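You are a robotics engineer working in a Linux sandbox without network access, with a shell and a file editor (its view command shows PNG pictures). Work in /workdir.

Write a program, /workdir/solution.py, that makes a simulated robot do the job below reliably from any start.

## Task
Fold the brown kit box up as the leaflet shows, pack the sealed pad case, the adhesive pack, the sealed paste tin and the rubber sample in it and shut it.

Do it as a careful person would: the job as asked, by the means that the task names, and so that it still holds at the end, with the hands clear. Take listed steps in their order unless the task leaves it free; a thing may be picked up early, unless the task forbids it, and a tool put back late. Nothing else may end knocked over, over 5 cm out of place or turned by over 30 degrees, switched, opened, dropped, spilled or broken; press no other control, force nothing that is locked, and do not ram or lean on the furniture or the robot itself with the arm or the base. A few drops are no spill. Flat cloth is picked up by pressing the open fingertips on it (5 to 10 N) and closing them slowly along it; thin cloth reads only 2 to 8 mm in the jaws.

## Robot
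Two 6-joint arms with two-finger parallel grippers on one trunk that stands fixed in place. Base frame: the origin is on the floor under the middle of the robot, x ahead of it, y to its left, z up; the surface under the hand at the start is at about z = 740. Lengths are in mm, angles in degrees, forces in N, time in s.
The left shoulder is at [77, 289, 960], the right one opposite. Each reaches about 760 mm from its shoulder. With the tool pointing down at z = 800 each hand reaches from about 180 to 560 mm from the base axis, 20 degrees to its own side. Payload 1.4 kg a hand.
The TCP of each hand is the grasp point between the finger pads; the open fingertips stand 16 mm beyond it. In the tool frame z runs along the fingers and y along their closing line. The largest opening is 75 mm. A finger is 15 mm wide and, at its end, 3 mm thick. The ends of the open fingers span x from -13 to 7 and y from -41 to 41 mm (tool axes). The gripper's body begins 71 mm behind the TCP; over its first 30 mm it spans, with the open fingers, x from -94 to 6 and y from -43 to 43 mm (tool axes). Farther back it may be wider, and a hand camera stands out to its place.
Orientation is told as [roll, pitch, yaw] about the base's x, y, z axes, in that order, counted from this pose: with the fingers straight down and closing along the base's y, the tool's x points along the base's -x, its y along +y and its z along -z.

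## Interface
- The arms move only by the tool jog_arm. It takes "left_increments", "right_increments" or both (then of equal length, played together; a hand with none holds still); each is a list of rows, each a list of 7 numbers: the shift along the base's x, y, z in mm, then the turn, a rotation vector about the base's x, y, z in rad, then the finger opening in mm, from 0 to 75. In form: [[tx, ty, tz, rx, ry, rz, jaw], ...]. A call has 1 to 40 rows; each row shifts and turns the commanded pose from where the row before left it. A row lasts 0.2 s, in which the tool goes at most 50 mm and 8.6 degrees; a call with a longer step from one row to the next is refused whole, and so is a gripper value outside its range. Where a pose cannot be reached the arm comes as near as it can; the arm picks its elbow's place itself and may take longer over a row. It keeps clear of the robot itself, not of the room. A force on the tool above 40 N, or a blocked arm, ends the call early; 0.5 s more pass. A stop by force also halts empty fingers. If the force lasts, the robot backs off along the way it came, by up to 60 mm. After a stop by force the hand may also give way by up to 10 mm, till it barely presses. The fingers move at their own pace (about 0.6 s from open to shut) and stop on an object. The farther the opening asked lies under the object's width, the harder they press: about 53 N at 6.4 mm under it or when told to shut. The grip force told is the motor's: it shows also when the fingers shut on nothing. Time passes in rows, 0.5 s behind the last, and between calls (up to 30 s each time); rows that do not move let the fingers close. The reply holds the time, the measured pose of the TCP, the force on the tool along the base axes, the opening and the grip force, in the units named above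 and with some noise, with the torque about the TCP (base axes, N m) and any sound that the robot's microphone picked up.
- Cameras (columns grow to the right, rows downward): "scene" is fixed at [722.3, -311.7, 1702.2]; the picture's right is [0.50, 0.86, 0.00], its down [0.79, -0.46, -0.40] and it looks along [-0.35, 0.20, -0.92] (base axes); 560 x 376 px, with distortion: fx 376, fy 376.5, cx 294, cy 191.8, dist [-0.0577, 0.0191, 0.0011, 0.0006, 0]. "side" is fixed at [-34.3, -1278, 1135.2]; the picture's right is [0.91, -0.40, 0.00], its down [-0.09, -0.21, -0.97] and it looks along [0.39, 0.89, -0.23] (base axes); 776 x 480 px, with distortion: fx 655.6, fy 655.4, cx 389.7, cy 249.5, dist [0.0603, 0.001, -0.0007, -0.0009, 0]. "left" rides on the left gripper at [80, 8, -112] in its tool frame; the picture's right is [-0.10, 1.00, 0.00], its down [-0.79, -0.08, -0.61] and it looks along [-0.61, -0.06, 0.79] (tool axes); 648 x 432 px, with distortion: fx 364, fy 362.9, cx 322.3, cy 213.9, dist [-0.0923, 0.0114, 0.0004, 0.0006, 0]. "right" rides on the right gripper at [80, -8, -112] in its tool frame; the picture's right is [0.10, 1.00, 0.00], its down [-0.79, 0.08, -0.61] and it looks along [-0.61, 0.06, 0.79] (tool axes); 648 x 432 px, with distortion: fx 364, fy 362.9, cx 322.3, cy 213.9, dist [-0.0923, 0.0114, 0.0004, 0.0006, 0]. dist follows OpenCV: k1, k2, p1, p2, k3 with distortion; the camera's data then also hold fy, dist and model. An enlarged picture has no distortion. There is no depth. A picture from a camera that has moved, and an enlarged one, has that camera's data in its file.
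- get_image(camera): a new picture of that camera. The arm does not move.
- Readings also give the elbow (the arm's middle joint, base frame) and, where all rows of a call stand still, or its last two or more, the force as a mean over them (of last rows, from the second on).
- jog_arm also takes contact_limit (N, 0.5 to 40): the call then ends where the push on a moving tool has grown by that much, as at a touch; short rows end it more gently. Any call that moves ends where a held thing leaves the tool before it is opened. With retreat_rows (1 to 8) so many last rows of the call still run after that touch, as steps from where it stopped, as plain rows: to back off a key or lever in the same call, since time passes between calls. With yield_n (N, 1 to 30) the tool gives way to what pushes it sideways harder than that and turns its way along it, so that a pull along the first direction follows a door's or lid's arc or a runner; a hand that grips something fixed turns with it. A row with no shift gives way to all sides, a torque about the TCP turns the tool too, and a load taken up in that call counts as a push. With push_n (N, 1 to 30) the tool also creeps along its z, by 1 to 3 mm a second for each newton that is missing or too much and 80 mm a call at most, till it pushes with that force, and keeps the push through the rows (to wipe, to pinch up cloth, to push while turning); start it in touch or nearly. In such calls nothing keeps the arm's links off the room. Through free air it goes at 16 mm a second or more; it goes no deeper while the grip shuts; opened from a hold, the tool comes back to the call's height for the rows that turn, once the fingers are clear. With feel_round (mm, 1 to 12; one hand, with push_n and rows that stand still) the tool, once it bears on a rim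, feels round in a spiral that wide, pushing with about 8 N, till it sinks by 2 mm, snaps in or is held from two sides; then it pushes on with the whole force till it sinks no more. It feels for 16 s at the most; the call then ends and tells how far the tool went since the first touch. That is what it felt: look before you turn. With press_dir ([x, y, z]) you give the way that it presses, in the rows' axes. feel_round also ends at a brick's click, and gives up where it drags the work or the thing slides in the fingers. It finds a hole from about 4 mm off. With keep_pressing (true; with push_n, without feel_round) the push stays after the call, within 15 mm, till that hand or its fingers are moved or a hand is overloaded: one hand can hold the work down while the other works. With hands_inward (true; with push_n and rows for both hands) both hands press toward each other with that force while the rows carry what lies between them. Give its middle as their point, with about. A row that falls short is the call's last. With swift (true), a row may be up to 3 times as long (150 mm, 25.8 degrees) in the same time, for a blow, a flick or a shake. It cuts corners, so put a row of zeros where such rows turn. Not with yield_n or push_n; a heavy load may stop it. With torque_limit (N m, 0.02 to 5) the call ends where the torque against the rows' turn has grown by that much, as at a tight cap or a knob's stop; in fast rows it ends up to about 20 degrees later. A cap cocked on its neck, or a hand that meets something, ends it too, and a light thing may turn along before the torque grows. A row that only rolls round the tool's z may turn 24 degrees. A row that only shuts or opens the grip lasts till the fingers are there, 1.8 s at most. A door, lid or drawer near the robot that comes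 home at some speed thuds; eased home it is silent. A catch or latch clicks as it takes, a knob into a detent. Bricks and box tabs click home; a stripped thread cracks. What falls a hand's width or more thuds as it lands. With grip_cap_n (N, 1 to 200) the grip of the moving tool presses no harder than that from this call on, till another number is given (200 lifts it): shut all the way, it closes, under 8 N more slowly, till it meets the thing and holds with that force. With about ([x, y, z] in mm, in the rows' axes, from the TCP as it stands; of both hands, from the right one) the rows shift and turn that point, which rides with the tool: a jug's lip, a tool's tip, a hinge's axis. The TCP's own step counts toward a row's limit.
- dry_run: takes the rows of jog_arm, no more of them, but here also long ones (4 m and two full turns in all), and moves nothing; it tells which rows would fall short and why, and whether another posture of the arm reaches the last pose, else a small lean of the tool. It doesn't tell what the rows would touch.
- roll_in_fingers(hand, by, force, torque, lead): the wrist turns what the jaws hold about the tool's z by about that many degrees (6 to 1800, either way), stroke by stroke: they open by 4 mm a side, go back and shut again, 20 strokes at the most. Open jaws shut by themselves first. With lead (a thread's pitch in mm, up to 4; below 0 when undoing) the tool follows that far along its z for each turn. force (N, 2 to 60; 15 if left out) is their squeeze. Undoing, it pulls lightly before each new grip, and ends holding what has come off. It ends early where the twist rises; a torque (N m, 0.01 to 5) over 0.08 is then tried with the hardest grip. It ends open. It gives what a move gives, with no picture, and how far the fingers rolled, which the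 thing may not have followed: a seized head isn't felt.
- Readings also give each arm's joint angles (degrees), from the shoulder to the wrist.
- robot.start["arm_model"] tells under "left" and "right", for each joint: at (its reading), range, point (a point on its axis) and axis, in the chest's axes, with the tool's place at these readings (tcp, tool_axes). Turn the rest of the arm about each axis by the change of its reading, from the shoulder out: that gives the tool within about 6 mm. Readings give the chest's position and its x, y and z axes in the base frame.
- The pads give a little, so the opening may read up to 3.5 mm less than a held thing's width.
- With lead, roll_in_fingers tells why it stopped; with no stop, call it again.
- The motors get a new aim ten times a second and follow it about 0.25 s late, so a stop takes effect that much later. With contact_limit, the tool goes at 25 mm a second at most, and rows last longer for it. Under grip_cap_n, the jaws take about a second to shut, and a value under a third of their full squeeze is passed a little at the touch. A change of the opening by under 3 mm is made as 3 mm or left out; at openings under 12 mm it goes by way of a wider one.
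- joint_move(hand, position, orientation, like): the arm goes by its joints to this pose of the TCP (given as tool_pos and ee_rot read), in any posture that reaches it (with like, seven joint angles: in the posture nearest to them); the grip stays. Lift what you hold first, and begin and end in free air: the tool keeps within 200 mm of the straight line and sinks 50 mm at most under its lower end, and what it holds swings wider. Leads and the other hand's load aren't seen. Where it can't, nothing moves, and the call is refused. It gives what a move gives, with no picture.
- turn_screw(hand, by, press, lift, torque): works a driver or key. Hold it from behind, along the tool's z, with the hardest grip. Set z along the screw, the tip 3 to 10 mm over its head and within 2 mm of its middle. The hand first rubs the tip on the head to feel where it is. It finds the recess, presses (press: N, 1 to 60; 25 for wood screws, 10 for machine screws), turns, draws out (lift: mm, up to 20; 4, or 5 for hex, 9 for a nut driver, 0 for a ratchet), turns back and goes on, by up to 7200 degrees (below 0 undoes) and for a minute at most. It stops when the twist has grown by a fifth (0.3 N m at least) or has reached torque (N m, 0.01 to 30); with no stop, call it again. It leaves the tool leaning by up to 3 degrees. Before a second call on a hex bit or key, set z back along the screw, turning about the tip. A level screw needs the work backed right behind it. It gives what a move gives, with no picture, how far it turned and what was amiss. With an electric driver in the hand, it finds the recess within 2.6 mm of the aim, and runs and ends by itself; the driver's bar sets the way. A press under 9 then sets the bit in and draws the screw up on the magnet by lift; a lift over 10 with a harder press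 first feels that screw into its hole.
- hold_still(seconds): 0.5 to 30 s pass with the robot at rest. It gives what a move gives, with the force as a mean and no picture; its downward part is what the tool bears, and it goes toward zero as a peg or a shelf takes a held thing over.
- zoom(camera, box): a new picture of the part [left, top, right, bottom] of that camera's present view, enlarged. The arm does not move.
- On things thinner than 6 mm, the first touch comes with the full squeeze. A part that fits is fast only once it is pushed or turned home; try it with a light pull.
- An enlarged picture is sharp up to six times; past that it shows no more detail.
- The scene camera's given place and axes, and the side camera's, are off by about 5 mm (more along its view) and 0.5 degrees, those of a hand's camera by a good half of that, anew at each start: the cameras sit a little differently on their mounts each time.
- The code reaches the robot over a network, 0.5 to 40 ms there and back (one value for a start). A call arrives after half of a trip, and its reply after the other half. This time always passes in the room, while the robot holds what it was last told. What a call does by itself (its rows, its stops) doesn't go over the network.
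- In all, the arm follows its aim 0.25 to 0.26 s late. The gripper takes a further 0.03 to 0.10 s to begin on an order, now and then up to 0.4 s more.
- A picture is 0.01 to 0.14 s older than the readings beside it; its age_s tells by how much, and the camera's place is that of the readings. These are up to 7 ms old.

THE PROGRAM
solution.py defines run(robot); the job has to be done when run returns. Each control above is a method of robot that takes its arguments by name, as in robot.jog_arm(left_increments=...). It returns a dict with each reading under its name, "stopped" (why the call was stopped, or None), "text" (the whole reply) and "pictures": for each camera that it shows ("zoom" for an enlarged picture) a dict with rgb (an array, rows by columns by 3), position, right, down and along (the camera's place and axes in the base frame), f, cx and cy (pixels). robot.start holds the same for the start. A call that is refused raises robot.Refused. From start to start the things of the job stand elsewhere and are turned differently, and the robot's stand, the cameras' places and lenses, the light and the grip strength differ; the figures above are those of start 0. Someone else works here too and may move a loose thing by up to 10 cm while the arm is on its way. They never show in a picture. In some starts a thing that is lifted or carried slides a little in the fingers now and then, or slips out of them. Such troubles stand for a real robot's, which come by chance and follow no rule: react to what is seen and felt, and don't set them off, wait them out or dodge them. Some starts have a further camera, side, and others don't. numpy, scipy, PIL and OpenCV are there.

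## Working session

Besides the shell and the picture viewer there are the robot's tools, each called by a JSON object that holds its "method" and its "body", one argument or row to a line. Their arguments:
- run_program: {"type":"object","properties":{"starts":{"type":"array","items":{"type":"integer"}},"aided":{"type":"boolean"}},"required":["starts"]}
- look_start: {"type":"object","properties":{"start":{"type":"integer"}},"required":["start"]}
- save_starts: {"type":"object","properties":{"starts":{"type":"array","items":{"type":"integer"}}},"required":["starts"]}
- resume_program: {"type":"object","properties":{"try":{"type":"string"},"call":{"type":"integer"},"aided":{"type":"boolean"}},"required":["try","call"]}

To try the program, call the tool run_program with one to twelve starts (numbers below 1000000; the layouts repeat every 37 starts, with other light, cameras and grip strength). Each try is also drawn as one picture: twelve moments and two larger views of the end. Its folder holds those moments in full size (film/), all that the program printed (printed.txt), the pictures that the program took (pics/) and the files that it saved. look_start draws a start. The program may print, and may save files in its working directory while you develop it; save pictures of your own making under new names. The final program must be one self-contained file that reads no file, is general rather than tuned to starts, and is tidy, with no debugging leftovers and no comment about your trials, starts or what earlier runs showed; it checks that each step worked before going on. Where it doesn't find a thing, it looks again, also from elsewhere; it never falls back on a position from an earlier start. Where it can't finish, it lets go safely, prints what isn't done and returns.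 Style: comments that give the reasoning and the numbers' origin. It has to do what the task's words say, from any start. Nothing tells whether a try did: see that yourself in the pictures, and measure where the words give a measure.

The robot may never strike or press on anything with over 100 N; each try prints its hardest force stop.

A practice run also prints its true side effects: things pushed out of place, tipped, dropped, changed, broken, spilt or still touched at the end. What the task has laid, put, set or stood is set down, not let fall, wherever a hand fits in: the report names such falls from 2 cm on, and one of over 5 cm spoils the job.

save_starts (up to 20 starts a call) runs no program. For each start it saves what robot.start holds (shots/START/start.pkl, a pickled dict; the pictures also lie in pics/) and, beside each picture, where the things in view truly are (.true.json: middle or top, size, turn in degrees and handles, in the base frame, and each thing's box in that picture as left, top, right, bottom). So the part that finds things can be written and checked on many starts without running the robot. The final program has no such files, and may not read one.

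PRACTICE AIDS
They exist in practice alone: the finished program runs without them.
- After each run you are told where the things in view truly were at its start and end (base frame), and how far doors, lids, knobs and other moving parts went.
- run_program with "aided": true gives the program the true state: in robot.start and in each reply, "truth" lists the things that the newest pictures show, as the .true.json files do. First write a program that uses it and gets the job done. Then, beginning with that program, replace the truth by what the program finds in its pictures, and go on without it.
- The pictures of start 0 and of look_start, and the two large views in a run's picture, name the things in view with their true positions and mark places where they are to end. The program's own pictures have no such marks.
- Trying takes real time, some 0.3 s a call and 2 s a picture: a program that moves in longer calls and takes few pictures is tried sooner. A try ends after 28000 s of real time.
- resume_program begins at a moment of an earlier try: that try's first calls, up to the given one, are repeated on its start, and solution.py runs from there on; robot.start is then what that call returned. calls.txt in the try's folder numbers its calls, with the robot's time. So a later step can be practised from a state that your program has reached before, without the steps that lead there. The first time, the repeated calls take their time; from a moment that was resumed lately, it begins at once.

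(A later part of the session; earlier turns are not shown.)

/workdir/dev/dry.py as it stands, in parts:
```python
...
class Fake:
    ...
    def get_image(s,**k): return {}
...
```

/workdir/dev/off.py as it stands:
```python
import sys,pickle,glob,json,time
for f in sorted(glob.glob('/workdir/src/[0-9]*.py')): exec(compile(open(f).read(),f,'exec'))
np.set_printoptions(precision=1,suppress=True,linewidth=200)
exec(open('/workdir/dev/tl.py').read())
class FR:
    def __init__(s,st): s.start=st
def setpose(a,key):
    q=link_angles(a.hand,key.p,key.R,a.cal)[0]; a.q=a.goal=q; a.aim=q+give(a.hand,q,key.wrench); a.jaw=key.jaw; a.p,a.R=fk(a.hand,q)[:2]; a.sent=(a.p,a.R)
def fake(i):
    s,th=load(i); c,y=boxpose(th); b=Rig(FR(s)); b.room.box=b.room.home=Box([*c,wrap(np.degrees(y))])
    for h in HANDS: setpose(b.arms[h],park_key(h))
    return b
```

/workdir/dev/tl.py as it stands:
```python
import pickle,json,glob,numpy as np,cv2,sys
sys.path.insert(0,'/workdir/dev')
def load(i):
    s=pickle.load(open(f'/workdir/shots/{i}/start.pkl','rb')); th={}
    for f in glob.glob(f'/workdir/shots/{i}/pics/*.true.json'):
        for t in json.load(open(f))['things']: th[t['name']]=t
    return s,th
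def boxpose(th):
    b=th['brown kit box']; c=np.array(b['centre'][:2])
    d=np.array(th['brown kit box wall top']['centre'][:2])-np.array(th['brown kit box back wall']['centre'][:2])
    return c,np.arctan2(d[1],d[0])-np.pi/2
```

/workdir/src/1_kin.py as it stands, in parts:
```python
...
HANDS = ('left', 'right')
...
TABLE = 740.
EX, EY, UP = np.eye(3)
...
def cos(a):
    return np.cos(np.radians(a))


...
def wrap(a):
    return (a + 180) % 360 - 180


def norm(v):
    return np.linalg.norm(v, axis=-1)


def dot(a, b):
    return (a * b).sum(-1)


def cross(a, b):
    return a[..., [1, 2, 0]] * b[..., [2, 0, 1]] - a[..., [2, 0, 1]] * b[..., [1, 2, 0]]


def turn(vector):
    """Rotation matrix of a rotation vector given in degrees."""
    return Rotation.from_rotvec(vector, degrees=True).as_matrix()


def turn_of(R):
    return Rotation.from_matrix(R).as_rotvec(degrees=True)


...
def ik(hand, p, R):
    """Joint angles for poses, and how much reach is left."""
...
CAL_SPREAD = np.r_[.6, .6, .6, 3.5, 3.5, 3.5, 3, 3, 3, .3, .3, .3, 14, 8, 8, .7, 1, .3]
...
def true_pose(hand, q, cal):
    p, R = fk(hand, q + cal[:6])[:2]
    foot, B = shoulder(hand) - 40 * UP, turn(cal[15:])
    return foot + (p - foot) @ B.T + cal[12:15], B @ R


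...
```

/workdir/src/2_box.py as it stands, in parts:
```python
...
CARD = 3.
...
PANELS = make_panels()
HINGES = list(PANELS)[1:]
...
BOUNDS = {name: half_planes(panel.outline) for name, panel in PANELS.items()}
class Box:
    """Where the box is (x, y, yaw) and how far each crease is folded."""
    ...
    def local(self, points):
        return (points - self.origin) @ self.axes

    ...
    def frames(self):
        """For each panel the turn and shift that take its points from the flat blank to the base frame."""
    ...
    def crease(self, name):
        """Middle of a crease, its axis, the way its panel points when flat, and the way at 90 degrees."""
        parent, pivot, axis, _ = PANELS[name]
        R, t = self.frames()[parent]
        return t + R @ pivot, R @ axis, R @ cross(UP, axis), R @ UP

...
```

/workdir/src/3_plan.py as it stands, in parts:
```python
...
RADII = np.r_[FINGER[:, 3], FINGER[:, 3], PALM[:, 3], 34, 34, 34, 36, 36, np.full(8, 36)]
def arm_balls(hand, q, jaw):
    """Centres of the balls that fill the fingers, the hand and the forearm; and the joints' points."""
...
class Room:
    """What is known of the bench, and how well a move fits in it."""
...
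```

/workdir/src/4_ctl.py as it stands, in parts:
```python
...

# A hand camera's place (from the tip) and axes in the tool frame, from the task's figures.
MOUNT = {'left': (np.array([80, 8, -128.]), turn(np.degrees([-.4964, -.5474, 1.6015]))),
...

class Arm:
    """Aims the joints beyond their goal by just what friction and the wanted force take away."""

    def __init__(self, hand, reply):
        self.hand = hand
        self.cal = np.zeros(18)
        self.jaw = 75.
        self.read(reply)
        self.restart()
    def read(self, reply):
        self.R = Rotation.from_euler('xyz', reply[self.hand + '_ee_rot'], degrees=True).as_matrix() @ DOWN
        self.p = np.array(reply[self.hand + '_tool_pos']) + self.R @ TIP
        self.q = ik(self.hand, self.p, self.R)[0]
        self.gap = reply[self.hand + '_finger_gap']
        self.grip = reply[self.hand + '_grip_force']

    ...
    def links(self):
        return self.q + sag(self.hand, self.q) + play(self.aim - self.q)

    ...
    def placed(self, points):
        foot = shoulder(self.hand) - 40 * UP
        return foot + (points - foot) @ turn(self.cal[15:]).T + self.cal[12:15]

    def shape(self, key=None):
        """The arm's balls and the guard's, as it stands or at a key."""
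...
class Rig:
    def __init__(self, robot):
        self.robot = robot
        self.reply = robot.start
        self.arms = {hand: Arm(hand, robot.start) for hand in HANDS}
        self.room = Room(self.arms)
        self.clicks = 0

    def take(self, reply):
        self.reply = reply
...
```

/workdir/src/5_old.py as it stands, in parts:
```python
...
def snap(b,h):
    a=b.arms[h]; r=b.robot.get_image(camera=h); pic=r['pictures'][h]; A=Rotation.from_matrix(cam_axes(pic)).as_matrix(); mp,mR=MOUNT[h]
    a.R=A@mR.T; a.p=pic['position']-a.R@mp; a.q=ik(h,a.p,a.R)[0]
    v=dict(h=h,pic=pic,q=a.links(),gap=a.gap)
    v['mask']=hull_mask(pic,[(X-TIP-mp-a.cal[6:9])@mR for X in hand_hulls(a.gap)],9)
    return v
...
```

View /tmp/m.png

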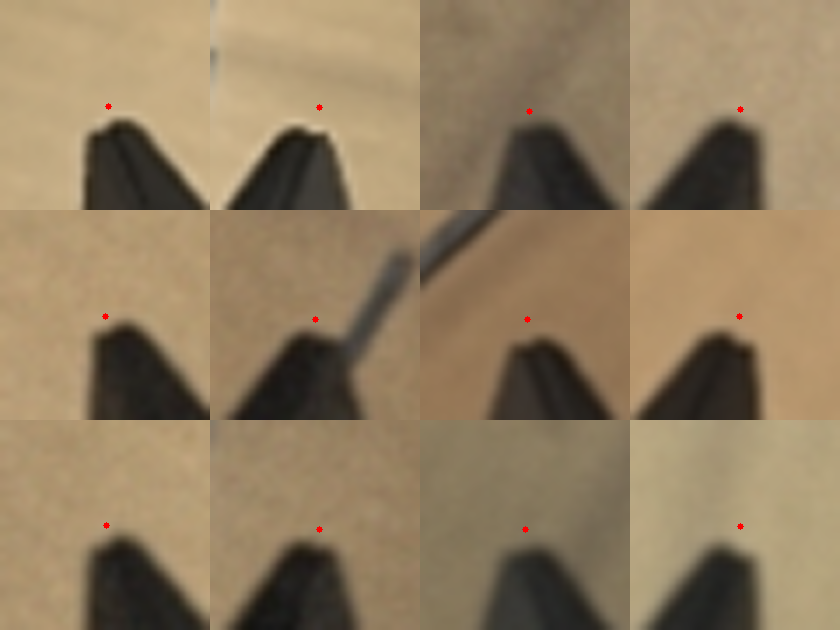

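```bash
cd /workdir
mkdir -p old; mv src/5_old.py src/6_job.py old/; mv src/4_ctl.py src/5_ctl.py
cat > src/4_see.py <<'EOF'


# ---------------------------------------------------------------- seeing the box

# A hand camera's place (from the tip) and axes in the tool frame, from the task's figures.
MOUNT = {'left': (np.array([80, 8, -128.]), turn(np.degrees([-.4964, -.5474, 1.6015]))),
         'right': (np.array([80, -8, -128.]), turn(np.degrees([-.5333, -.4837, 1.4155])))}
CARD_TAN = .42    # card is this much redder than the grey bench, as log(R/B), under any colour cast


class Picture:
    """A picture without its distortion. `links` are the arm's angles if the camera rides on one."""

    def __init__(self, camera, data):
        self.camera, self.links = camera, None
        self.position = np.array(data['position'], float)
        self.axes = Rotation.from_matrix(np.stack([data['right'], data['down'], data['along']], 1)).as_matrix()
        self.f, self.centre = .94 * data['f'], np.array([data['cx'], data['cy']])
        lens, ideal = (np.array([[fx, 0, data['cx']], [0, fy, data['cy']], [0, 0, 1.]])
                       for fx, fy in ((data['f'], data.get('fy', data['f'])), (self.f, self.f)))
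        height, width = data['rgb'].shape[:2]
        x, y = cv2.initUndistortRectifyMap(lens, np.array(data.get('dist', [0.] * 5), float), None, ideal,
                                           (width, height), cv2.CV_32FC1)
        rgb = cv2.remap(data['rgb'].astype(np.float32), x, y, cv2.INTER_LINEAR, borderMode=cv2.BORDER_REPLICATE)
        self.logs = np.log(cv2.GaussianBlur(rgb, (0, 0), .8) + 12)
        self.tan, self.light = self.logs[..., 0] - self.logs[..., 2], self.logs.mean(-1)
        self.free = ((x > 1) & (y > 1) & (x < width - 2) & (y < height - 2)).astype(np.float32)

    def pixels(self, points, eye, axes):
        seen = (points - eye) @ axes
        return (self.f * seen[..., :2] / np.maximum(seen[..., 2:], 1) + self.centre).clip(-9e3, 9e3).astype(np.float32)

    def hide(self, balls, radii, eye, axes):
        """Blanks out what these balls cover."""
        depth = (balls - eye) @ axes[:, 2]
        for pixel, radius, z, reach in zip(self.pixels(balls, eye, axes), radii, depth, norm(balls - eye)):
            if z > radius + 12 and reach < 1.7 * z:
                cv2.circle(self.free, tuple(int(c) for c in pixel), int(self.f * radius * reach / z ** 2), 0, -1)


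def sample(image, pixels):
    return cv2.remap(image, pixels[..., 0], pixels[..., 1], cv2.INTER_LINEAR)


def make_marks():
    """Points every 6 mm along the panels' outlines: their panel, place and outward normal when flat."""
    marks = []
    for index, panel in enumerate(PANELS.values()):
        for a, b in zip(panel.outline, np.roll(panel.outline, -1, 0)):
            count = int(norm(b - a) / 6)
            normal = np.array([b[1] - a[1], a[0] - b[0]]) / norm(b - a)
            marks += [(index, *(a + (b - a) * (i + .5) / count), 0, *normal, 0) for i in range(count)]
    marks = np.array(marks)
    return marks[:, 0].astype(int), marks[:, 1:4], marks[:, 4:]


def carries(hinge, name):
    return name is not None and (name == hinge or carries(hinge, PANELS[name].parent))


MARK_PANEL, MARK_PLACE, MARK_NORMAL = make_marks()
CARRIES = np.array([[carries(hinge, name) for hinge in HINGES] for name in PANELS])
Edges = namedtuple('Edges', 'panel point across wide outline slope')


def visible_edges(box, eye):
    """The card's edges as seen from `eye`. `across` leads off the panel in the picture. An `outline` edge
    has the bench behind it, a `wide` one more than a slit of it; the others have more card behind them.
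    `slope` is the shift along `across` for a shift or turn of the camera and a turn of each crease."""
    R, t = (np.array(part) for part in zip(*box.frames().values()))
    k, flat_eye = MARK_PANEL, np.einsum('pi,pij->pj', eye - t, R)
    upper = (flat_eye[k, 2] > CARD / 2) != (dot(flat_eye[k] - MARK_PLACE, MARK_NORMAL) > 0)
    flat = MARK_PLACE + CARD * upper[:, None] * UP
    across = cross(cross(UP, MARK_NORMAL), flat - flat_eye[k])
    across *= (np.sign(dot(across, 4 * MARK_NORMAL + (upper[:, None] - .5) * CARD * UP)) / norm(across))[:, None]
    ray, across = np.einsum('nij,nj->ni', R[k], flat - flat_eye[k]), np.einsum('nij,nj->ni', R[k], across)

    # How far behind the edge the line of sight meets each other panel: at the edge and 2.5 and 7 mm beside it.
    rays = ray + np.array([0, 2.5, 7])[:, None, None] * across
    behind = np.full((len(R), 3, len(k)), np.inf)
    for j, (normal, offset) in enumerate(BOUNDS.values()):
        way = rays @ R[j]
        reach = (CARD / 2 - flat_eye[j, 2]) / (way[..., 2] + 1e-9)
        met = ((flat_eye[j, :2] + reach[..., None] * way[..., :2]) @ normal.T < offset).all(-1) & (reach > 0) & (k != j)
        behind[j] = np.where(met, (reach - 1) * norm(ray), np.inf)
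    at, near, far = behind.min(0)
    angled = np.abs(dot(R[k, :, 2], R[behind[:, 1].argmin(0), :, 2])) < cos(30)
    keep = (at > -4) & (near > -6) & ((near > 12) | angled)

    k, ray, across = k[keep], ray[keep], across[keep]
    parents = [list(PANELS).index(PANELS[name].parent) for name in HINGES]
    pivots = np.array([R[j] @ PANELS[name].pivot + t[j] for j, name in zip(parents, HINGES)])
    axes = np.array([R[j] @ PANELS[name].axis for j, name in zip(parents, HINGES)])
    folding = (cross(eye + ray, across) @ axes.T - across @ cross(axes, pivots).T) * CARRIES[k]
    slope = np.c_[-across, np.radians(-cross(ray, across)), np.radians(folding)]
    return Edges(k, eye + ray, across, np.isinf(near + 0 * at)[keep] & np.isinf(far)[keep], np.isinf(near)[keep], slope)


Fit = namedtuple('Fit', 'score change information share found sought')


def fit_edges(picture, eye, axes, angles, spread, change):
    """Moves the camera (relative to the box) and the creases until the model's edges lie on the picture's.
    `spread` is the covariance of that change. The search across each edge narrows step by step."""
    prior, steps, search = np.linalg.inv(spread), np.linspace(-1, 1, 33), spread
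    for shrink in .6 * .3 ** np.arange(6):
        here, turned = eye + change[:3], turn(change[3:6]) @ axes
        edges = visible_edges(Box([0, 0, 0], dict(zip(HINGES, angles + change[6:]))), here)
        pixel_mm = (edges.point - here) @ turned[:, 2] / picture.f
        doubt = np.sqrt(dot(edges.slope @ search, edges.slope))
        reach = np.minimum(2 * doubt + 2 + 1.5 * pixel_mm, 45)
        use = (sample(picture.free, picture.pixels(edges.point[None], here, turned))[0] > .99) & (pixel_mm > .05)
        use &= edges.wide | (reach < np.where(edges.outline, 4, 14))
        if use.sum() < 15:
            return Fit(-np.inf, change, 0 * prior, 0., *np.zeros((2, len(PANELS))))
        panel, point, across, wide, outline, slope = (part[use] for part in edges)
        pixel_mm, doubt, reach = pixel_mm[use], doubt[use], reach[use]
        offsets, half = reach[:, None] * steps, np.maximum(1.5 * pixel_mm, reach / 16)[:, None]
        on, off = (picture.pixels(point[:, None] + (offsets + s * half)[..., None] * across[:, None], here, turned)
                   for s in (-1, 1))
        # Card against the bench shows in the colour, card against card only in the brightness.
        strength = np.where(outline[:, None], (sample(picture.tan, on) - sample(picture.tan, off)) / .3,
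                            np.abs(sample(picture.light, on) - sample(picture.light, off)) / .14)
        strength *= np.minimum(sample(picture.free, on), sample(picture.free, off)) > .99
        best = (np.sqrt(strength.clip(0)) * (1 - .25 * steps ** 2)).argmax(1)
        rows = np.arange(len(best))
        offset, clear = offsets[rows, best], strength[rows, best] > .3
        noise = .5 * pixel_mm + np.where(wide, .4, np.where(outline, .9, 1.5))
        move = np.zeros(len(change))
        for scale in (.7, .4, .25, .15):
            miss = (offset - slope @ move) / np.maximum(1.5 * noise, scale * doubt)
            weight = clear / (1 + miss ** 2) ** 2 / (noise ** 2 + (.1 * doubt) ** 2) / 6    # neighbours err alike
            information = slope.T @ (slope * weight[:, None])
            move = np.linalg.solve(information + prior, slope.T @ (weight * offset) - prior @ change)
        change = change + move
        search = np.linalg.inv(information + prior) + .3 * shrink * spread
    found = clear & (np.abs(offset - slope @ move) < 1.8 * noise)
    score = ((found - .5) * np.where(wide, 1, .5)).sum() - change @ prior @ change / 2
    counts = (np.bincount(panel, which, len(PANELS)) for which in (found, np.ones(len(panel))))
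    return Fit(score, change, information, found[wide].sum() / max(wide.sum(), 20), *counts)


class Belief:
    """One Kalman filter for both arms' calibration, the scene camera's, the box's place and its creases."""

    PART = {'left': np.arange(18), 'right': np.arange(18, 36), 'scene': np.arange(36, 42),
            'pose': np.arange(42, 45), 'angles': np.arange(45, 45 + len(HINGES))}
    NOISE = np.r_[np.full(3, .7), np.full(3, .12), np.full(len(HINGES), .2)]    # what no calibration explains

    def __init__(self):
        spread = np.r_[CAL_SPREAD, CAL_SPREAD, 6, 6, 6, .5, .5, .5, np.zeros(3 + len(HINGES))]
        self.x, self.P = np.zeros(len(spread)), np.diag(spread ** 2)
        self.x[self.PART['pose']] = 420, -160, 0    # only the middle of the first search
        self.random = np.random.default_rng(0)

    def box(self):
        return Box(self.x[self.PART['pose']], dict(zip(HINGES, self.x[self.PART['angles']])))

    def doubt(self, name):
        i = self.PART['angles'][HINGES.index(name)]
        return np.sqrt(self.P[i, i])

    def loosen(self, part, spread):
        self.P[self.PART[part], self.PART[part]] += np.square(spread)

    def moved(self, mm, pose=None):
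        """The box was handled, and may lie that far from where it was or from `pose`."""
        self.loosen('pose', [mm, mm, mm / 3])
        if pose is not None:
            self.x[self.PART['pose']] = pose

    def folded(self, name, angle, spread):
        i = self.PART['angles'][HINGES.index(name)]
        self.P[i], self.P[:, i] = 0, 0
        self.x[i], self.P[i, i] = angle, spread ** 2

    def camera(self, picture, x=None):
        cal = (self.x if x is None else x)[self.PART[picture.camera]]
        if picture.links is None:
            return picture.position + cal[:3], turn(cal[3:]) @ picture.axes
        p, R = true_pose(picture.camera, picture.links, cal)
        place, axes = MOUNT[picture.camera]
        return p + R @ (place + cal[6:9]), R @ turn(cal[9:12]) @ axes

    def update(self, picture, tries=6):
        """Fits the box in a picture from several first guesses. Returns the fit if it is good enough to use."""
        def relative(x):
            (eye, axes), box = self.camera(picture, x), Box(x[self.PART['pose']])
            return box.local(eye) + TABLE * UP, box.axes.T @ axes

        eye, axes = relative(self.x)

        def change_for(x):
            p, R = relative(x)
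            return np.r_[p - eye, turn_of(R @ axes.T), (x - self.x)[self.PART['angles']]]

        def linear(x):
            H, at = np.zeros((len(self.NOISE), len(x))), change_for(x)
            H[6:, self.PART['angles']] = np.eye(len(HINGES))
            for i in np.r_[self.PART[picture.camera], self.PART['pose']]:
                H[:, i] = (change_for(x + .01 * np.eye(len(x))[i]) - at) / .01
            spread = H @ self.P @ H.T + np.diag(self.NOISE ** 2)
            return at, H, spread, self.P @ H.T @ np.linalg.inv(spread)

        if picture.links is not None:
            self.loosen(picture.camera, .025 * CAL_SPREAD)    # the errors change with the posture
        at, H, spread, gain = linear(self.x)
        draws = self.random.multivariate_normal(at, spread, 4 * tries) * 1.2
        fits = []
        for draw in np.r_[[at], np.stack([draws, -draws], 1).reshape(-1, len(at))]:
            fits.append(fit_edges(picture, eye, axes, self.x[self.PART['angles']], spread, draw))
            fit = max(fits, key=lambda one: one.score)
            if len(fits) >= tries and fit.share > .75:
                break
        if fit.share < .6:
            return None
        x = self.x + gain @ fit.change
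        at, H, spread, gain = linear(x)
        self.x = self.x + gain @ (fit.change - at + H @ (x - self.x))
        self.P = self.P - gain @ (spread - np.linalg.inv(np.linalg.inv(spread) + fit.information)) @ gain.T
        self.P = (self.P + self.P.T) / 2
        return fit

    def search(self, pictures, reach, swing):
        """Tries the box everywhere within `reach` mm and `swing` degrees: card is wanted just inside its
        outline and none just outside."""
        box, views = self.box(), []
        for picture in pictures:
            eye, axes = self.camera(picture)
            edges = visible_edges(box, eye)
            point, across = edges.point[edges.wide][::4], edges.across[edges.wide][::4]
            points = box.local(np.concatenate([point - 14 * across, point - 35 * across, point + 14 * across]))
            bright = (picture.light > np.log(80)) & (picture.free > 0)
            grey = np.percentile(picture.tan[bright], 25) if bright.any() else 0.
            card = np.abs(picture.tan - grey - CARD_TAN) < .2
            evidence = cv2.GaussianBlur((2. * card - 1).astype(np.float32) * picture.free, (0, 0), picture.f / 90)
            views.append((picture, eye, axes, evidence, points, np.repeat([.5, .5, -1], len(point))))
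        pose = box.pose
        for mm, degrees, count in ((reach, swing, 29), (24, 6, 9)):
            line = np.linspace(-mm, mm, count)
            places = np.array([(pose[0] + x, pose[1] + y, TABLE) for x in line for y in line])
            yaws = pose[2] + np.linspace(-degrees, degrees, count)
            scores = np.array([sum(sample(evidence, picture.pixels(places[:, None] + points @ turn(yaw * UP).T, eye, axes))
                                   @ signs for picture, eye, axes, evidence, points, signs in views) for yaw in yaws])
            i, j = np.unravel_index(scores.argmax(), scores.shape)
            pose = np.array([*places[j, :2], yaws[i]])
        self.moved(14, pose)
EOF
python3 - <<'EOF'
import re
s=open('/workdir/src/5_ctl.py').read()
a=s.index("# A hand camera's place"); b=s.index("class Arm:")
s=s[:a]+s[b:]
s=s.replace("""        self.room = Room(self.arms)
        self.clicks = 0
""","""        self.room = Room(self.arms)
        self.belief = Belief()
        self.clicks = 0
""")
s+='''
    def picture(self, camera, data=None):
        """A new picture, with both arms blanked out of it."""
        picture = Picture(camera, data or self.robot.get_image(camera=camera)['pictures'][camera])
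        if camera in HANDS:    # the camera's place tells where the arm has come to rest
            arm, (place, axes) = self.arms[camera], MOUNT[camera]
            arm.R = picture.axes @ axes.T
            arm.p = picture.position - arm.R @ place
            arm.q = ik(camera, arm.p, arm.R)[0]
            picture.links = arm.links()
        eye, axes = self.belief.camera(picture)
        for hand, arm in self.arms.items():
            balls = arm.placed(arm_balls(hand, (arm.links() + arm.cal[:6])[None], np.array([arm.gap]))[0][0])
            picture.hide(balls, RADII + (4 if hand == camera else 8), eye, axes)
        return picture

    def believe(self):
        self.room.box = self.belief.box()
        for hand, arm in self.arms.items():
            arm.cal = self.belief.x[Belief.PART[hand]]
'''
open('/workdir/src/5_ctl.py','w').write(s)
s=open('/workdir/src/4_see.py').read()
s=s.replace("np.isinf(near + 0 * at)[keep] & np.isinf(far)[keep], np.isinf(near)[keep], slope)","np.isinf(np.minimum(near, far))[keep], np.isinf(near)[keep], slope)")
open('/workdir/src/4_see.py','w').write(s)
EOF
cat >> dev/off.py <<'EOF'
def overlay(bel,pic,fit=None):
    eye,axes=bel.camera(pic); e=visible_edges(bel.box(),eye); q=pic.pixels(e.point,eye,axes)
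    im=((np.exp(pic.logs)-12)*(.6+.4*pic.free[...,None])).clip(0,255).astype(np.uint8)[...,::-1].copy()
    for (x,y),w,o in zip(q,e.wide,e.outline): cv2.circle(im,(int(x*8),int(y*8)),9,(0,0,255) if w else (255,0,255) if o else (255,80,0),-1,cv2.LINE_AA,3)
    return im
def sheet(ims,cols,w=480):
    ims=[cv2.resize(a,(w,w*2//3),interpolation=cv2.INTER_AREA) for a in ims]
    while len(ims)%cols: ims.append(ims[0]*0)
    cv2.imwrite('/tmp/m.png',np.vstack([np.hstack(ims[i:i+cols]) for i in range(0,len(ims),cols)]))
EOF
sed -i 's/    for h in HANDS: setpose(b.arms\[h\],park_key(h))/    for h in HANDS: setpose(b.arms[h],PARK[h])/' dev/off.py
cat > /tmp/a.py <<'EOF'
exec(open('/workdir/dev/off.py').read())
ims=[]
for i in range(37):
    s,th=load(i); c,y=boxpose(th); T=np.array([*c,wrap(np.degrees(y))]); b=Rig(FR(s)); t=time.time()
    P=[b.picture(c,s['pictures'][c]) for c in ('scene','right')]
    b.belief.search(P,230,56); e0=b.belief.box().pose-T; t1=time.time()-t
    F=[b.belief.update(p) for p in P]
    print(i,e0,b.belief.box().pose-T,['%.2f'%f.share if f else None for f in F],'%.1f %.1f'%(t1,time.time()-t))
    if i in (1,9,22): ims+=[overlay(b.belief,p) for p in P]
sheet(ims,2,600)
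EOF
python3 /tmp/a.py
```

```text
0 [-3.6 -3.4  1.8] [ 2.2 -2.9  0.3] ['0.97', '0.99'] 1.4 2.0
1 [-1.3  2.3  0.6] [3.4 0.4 0.6] ['0.99', '0.96'] 1.2 2.1
2 [-3.3 -3.7  1. ] [ 2.1 -4.9 -0.2] ['0.88', '0.99'] 1.4 2.1
3 [4.  1.1 0.9] [-1.9 -1.4  0.3] ['0.99', '0.99'] 1.1 1.9
4 [-10.1  -6.9  -0.5] [-6.2 -9.1  0.4] ['0.99', '1.00'] 1.1 1.9
5 [ 2.6  7.6 -1.1] [ 1.   4.1 -0.8] ['0.99', '1.00'] 1.4 2.1
6 [-10.6 -16.9  -0.3] [-7.  -8.2  0. ] ['0.89', '0.99'] 1.1 1.9
7 [-0.4 -0.7 -2.4] [-1.5  2.5 -0. ] ['0.94', '0.98'] 1.5 2.2
8 [-2.3 -0.1  1.7] [ 1.7 -0.6  0.3] ['0.98', '0.99'] 1.2 2.0
9 [ -7.  -11.3  -0.8] [ 0.9 -7.8  0.4] ['0.95', '0.99'] 1.5 2.3
10 [-9.  18.   0.5] [-6.3  4.   0.3] ['0.98', '0.99'] 1.1 1.9
11 [-5.4  8.   1.2] [-3.6  8.4  0.3] ['0.83', '0.99'] 0.9 1.3
12 [-3.6 -2.9  0.5] [ 2.7 -4.3 -0. ] ['1.00', '0.96'] 1.2 1.8
13 [ 2.6  9.4 -2.2] [ 6.8 -1.9 -0.1] ['0.98', '0.97'] 1.0 1.6
14 [ 4.9 16.6 -1.5] [-7.1  4.7 -0.2] ['0.96', '0.97'] 0.8 1.2
15 [2.4 3.7 0.6] [0.3 2.9 0.1] ['0.93', '0.99'] 1.2 1.8
16 [ 0.6 -4.9 -2.3] [-2.1 -4.7  0.2] ['0.99', '0.98'] 1.0 1.6
17 [-7.9  2.   1.4] [5.  1.6 0.3] ['1.00', '0.98'] 1.3 1.9
18 [ 5.3 -3.3  1.5] [10.8 -2.3  0.4] ['0.95', '0.99'] 1.1 1.6
19 [-1.1  5.3  4. ] [-5.2  4.1  0.3] ['1.00', '0.99'] 1.0 1.5
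20 [ 8.  -4.6  1.2] [5.3 0.9 0.4] ['0.97', '0.99'] 0.8 1.3
21 [-1.6  2.9  0.4] [ 3.3  1.5 -0. ] ['0.99', '0.99'] 1.0 1.6
22 [ 20.7 -14.1  -0.2] [12.4 -4.8 -0.1] ['0.62', '1.00'] 1.1 4.0
23 [-4.3  5.1  0.8] [ 2.2  1.2 -0.4] ['0.99', '0.99'] 1.4 2.0
24 [ 2.6 10.6  1.1] [0.5 2.5 0.1] ['0.97', '0.97'] 0.9 1.3
25 [-18.3  -4.9   2.8] [-11.2   0.1   0.5] ['1.00', '0.98'] 1.0 1.3
26 [ 3.9  1.4 -0. ] [-4.5  1.6  0. ] ['1.00', '0.96'] 1.0 1.5
27 [ 4.1  3.3 -1.5] [-3.5  1.4 -0.5] ['0.94', '0.99'] 1.2 1.6
28 [-0.4  8.1  2. ] [-0.7  4.   0.8] ['1.00', '0.99'] 0.9 1.4
29 [-5.7  2.   2.7] [ 2.  -1.1  0.1] ['0.97', '0.99'] 0.8 1.3
30 [-9.4  2.6  0.9] [-3.9 -4.8 -0.6] ['0.97', '0.96'] 1.1 1.5
31 [1.1 8.4 0.2] [-1.7 -2.  -0.1] ['1.00', '0.97'] 1.1 1.5
32 [-1.  -2.7  2.1] [-5.1  0.2 -0.1] ['0.96', '0.98'] 1.1 1.6
33 [-1.9  4.7  0.1] [-0.1  6.7  0.1] ['0.98', '0.99'] 1.1 1.6
34 [ 0.   5.6 -2.5] [-5.6  1.4 -0.3] ['0.95', '0.99'] 1.1 1.6
35 [ 0.9 19.6 -1.6] [-3.9 10.5  0.3] ['0.99', '0.99'] 1.1 1.6
36 [-8.6 -1.9  0.9] [-3.3 -5.3 -0.1] ['0.98', '1.00'] 0.9 1.4
```

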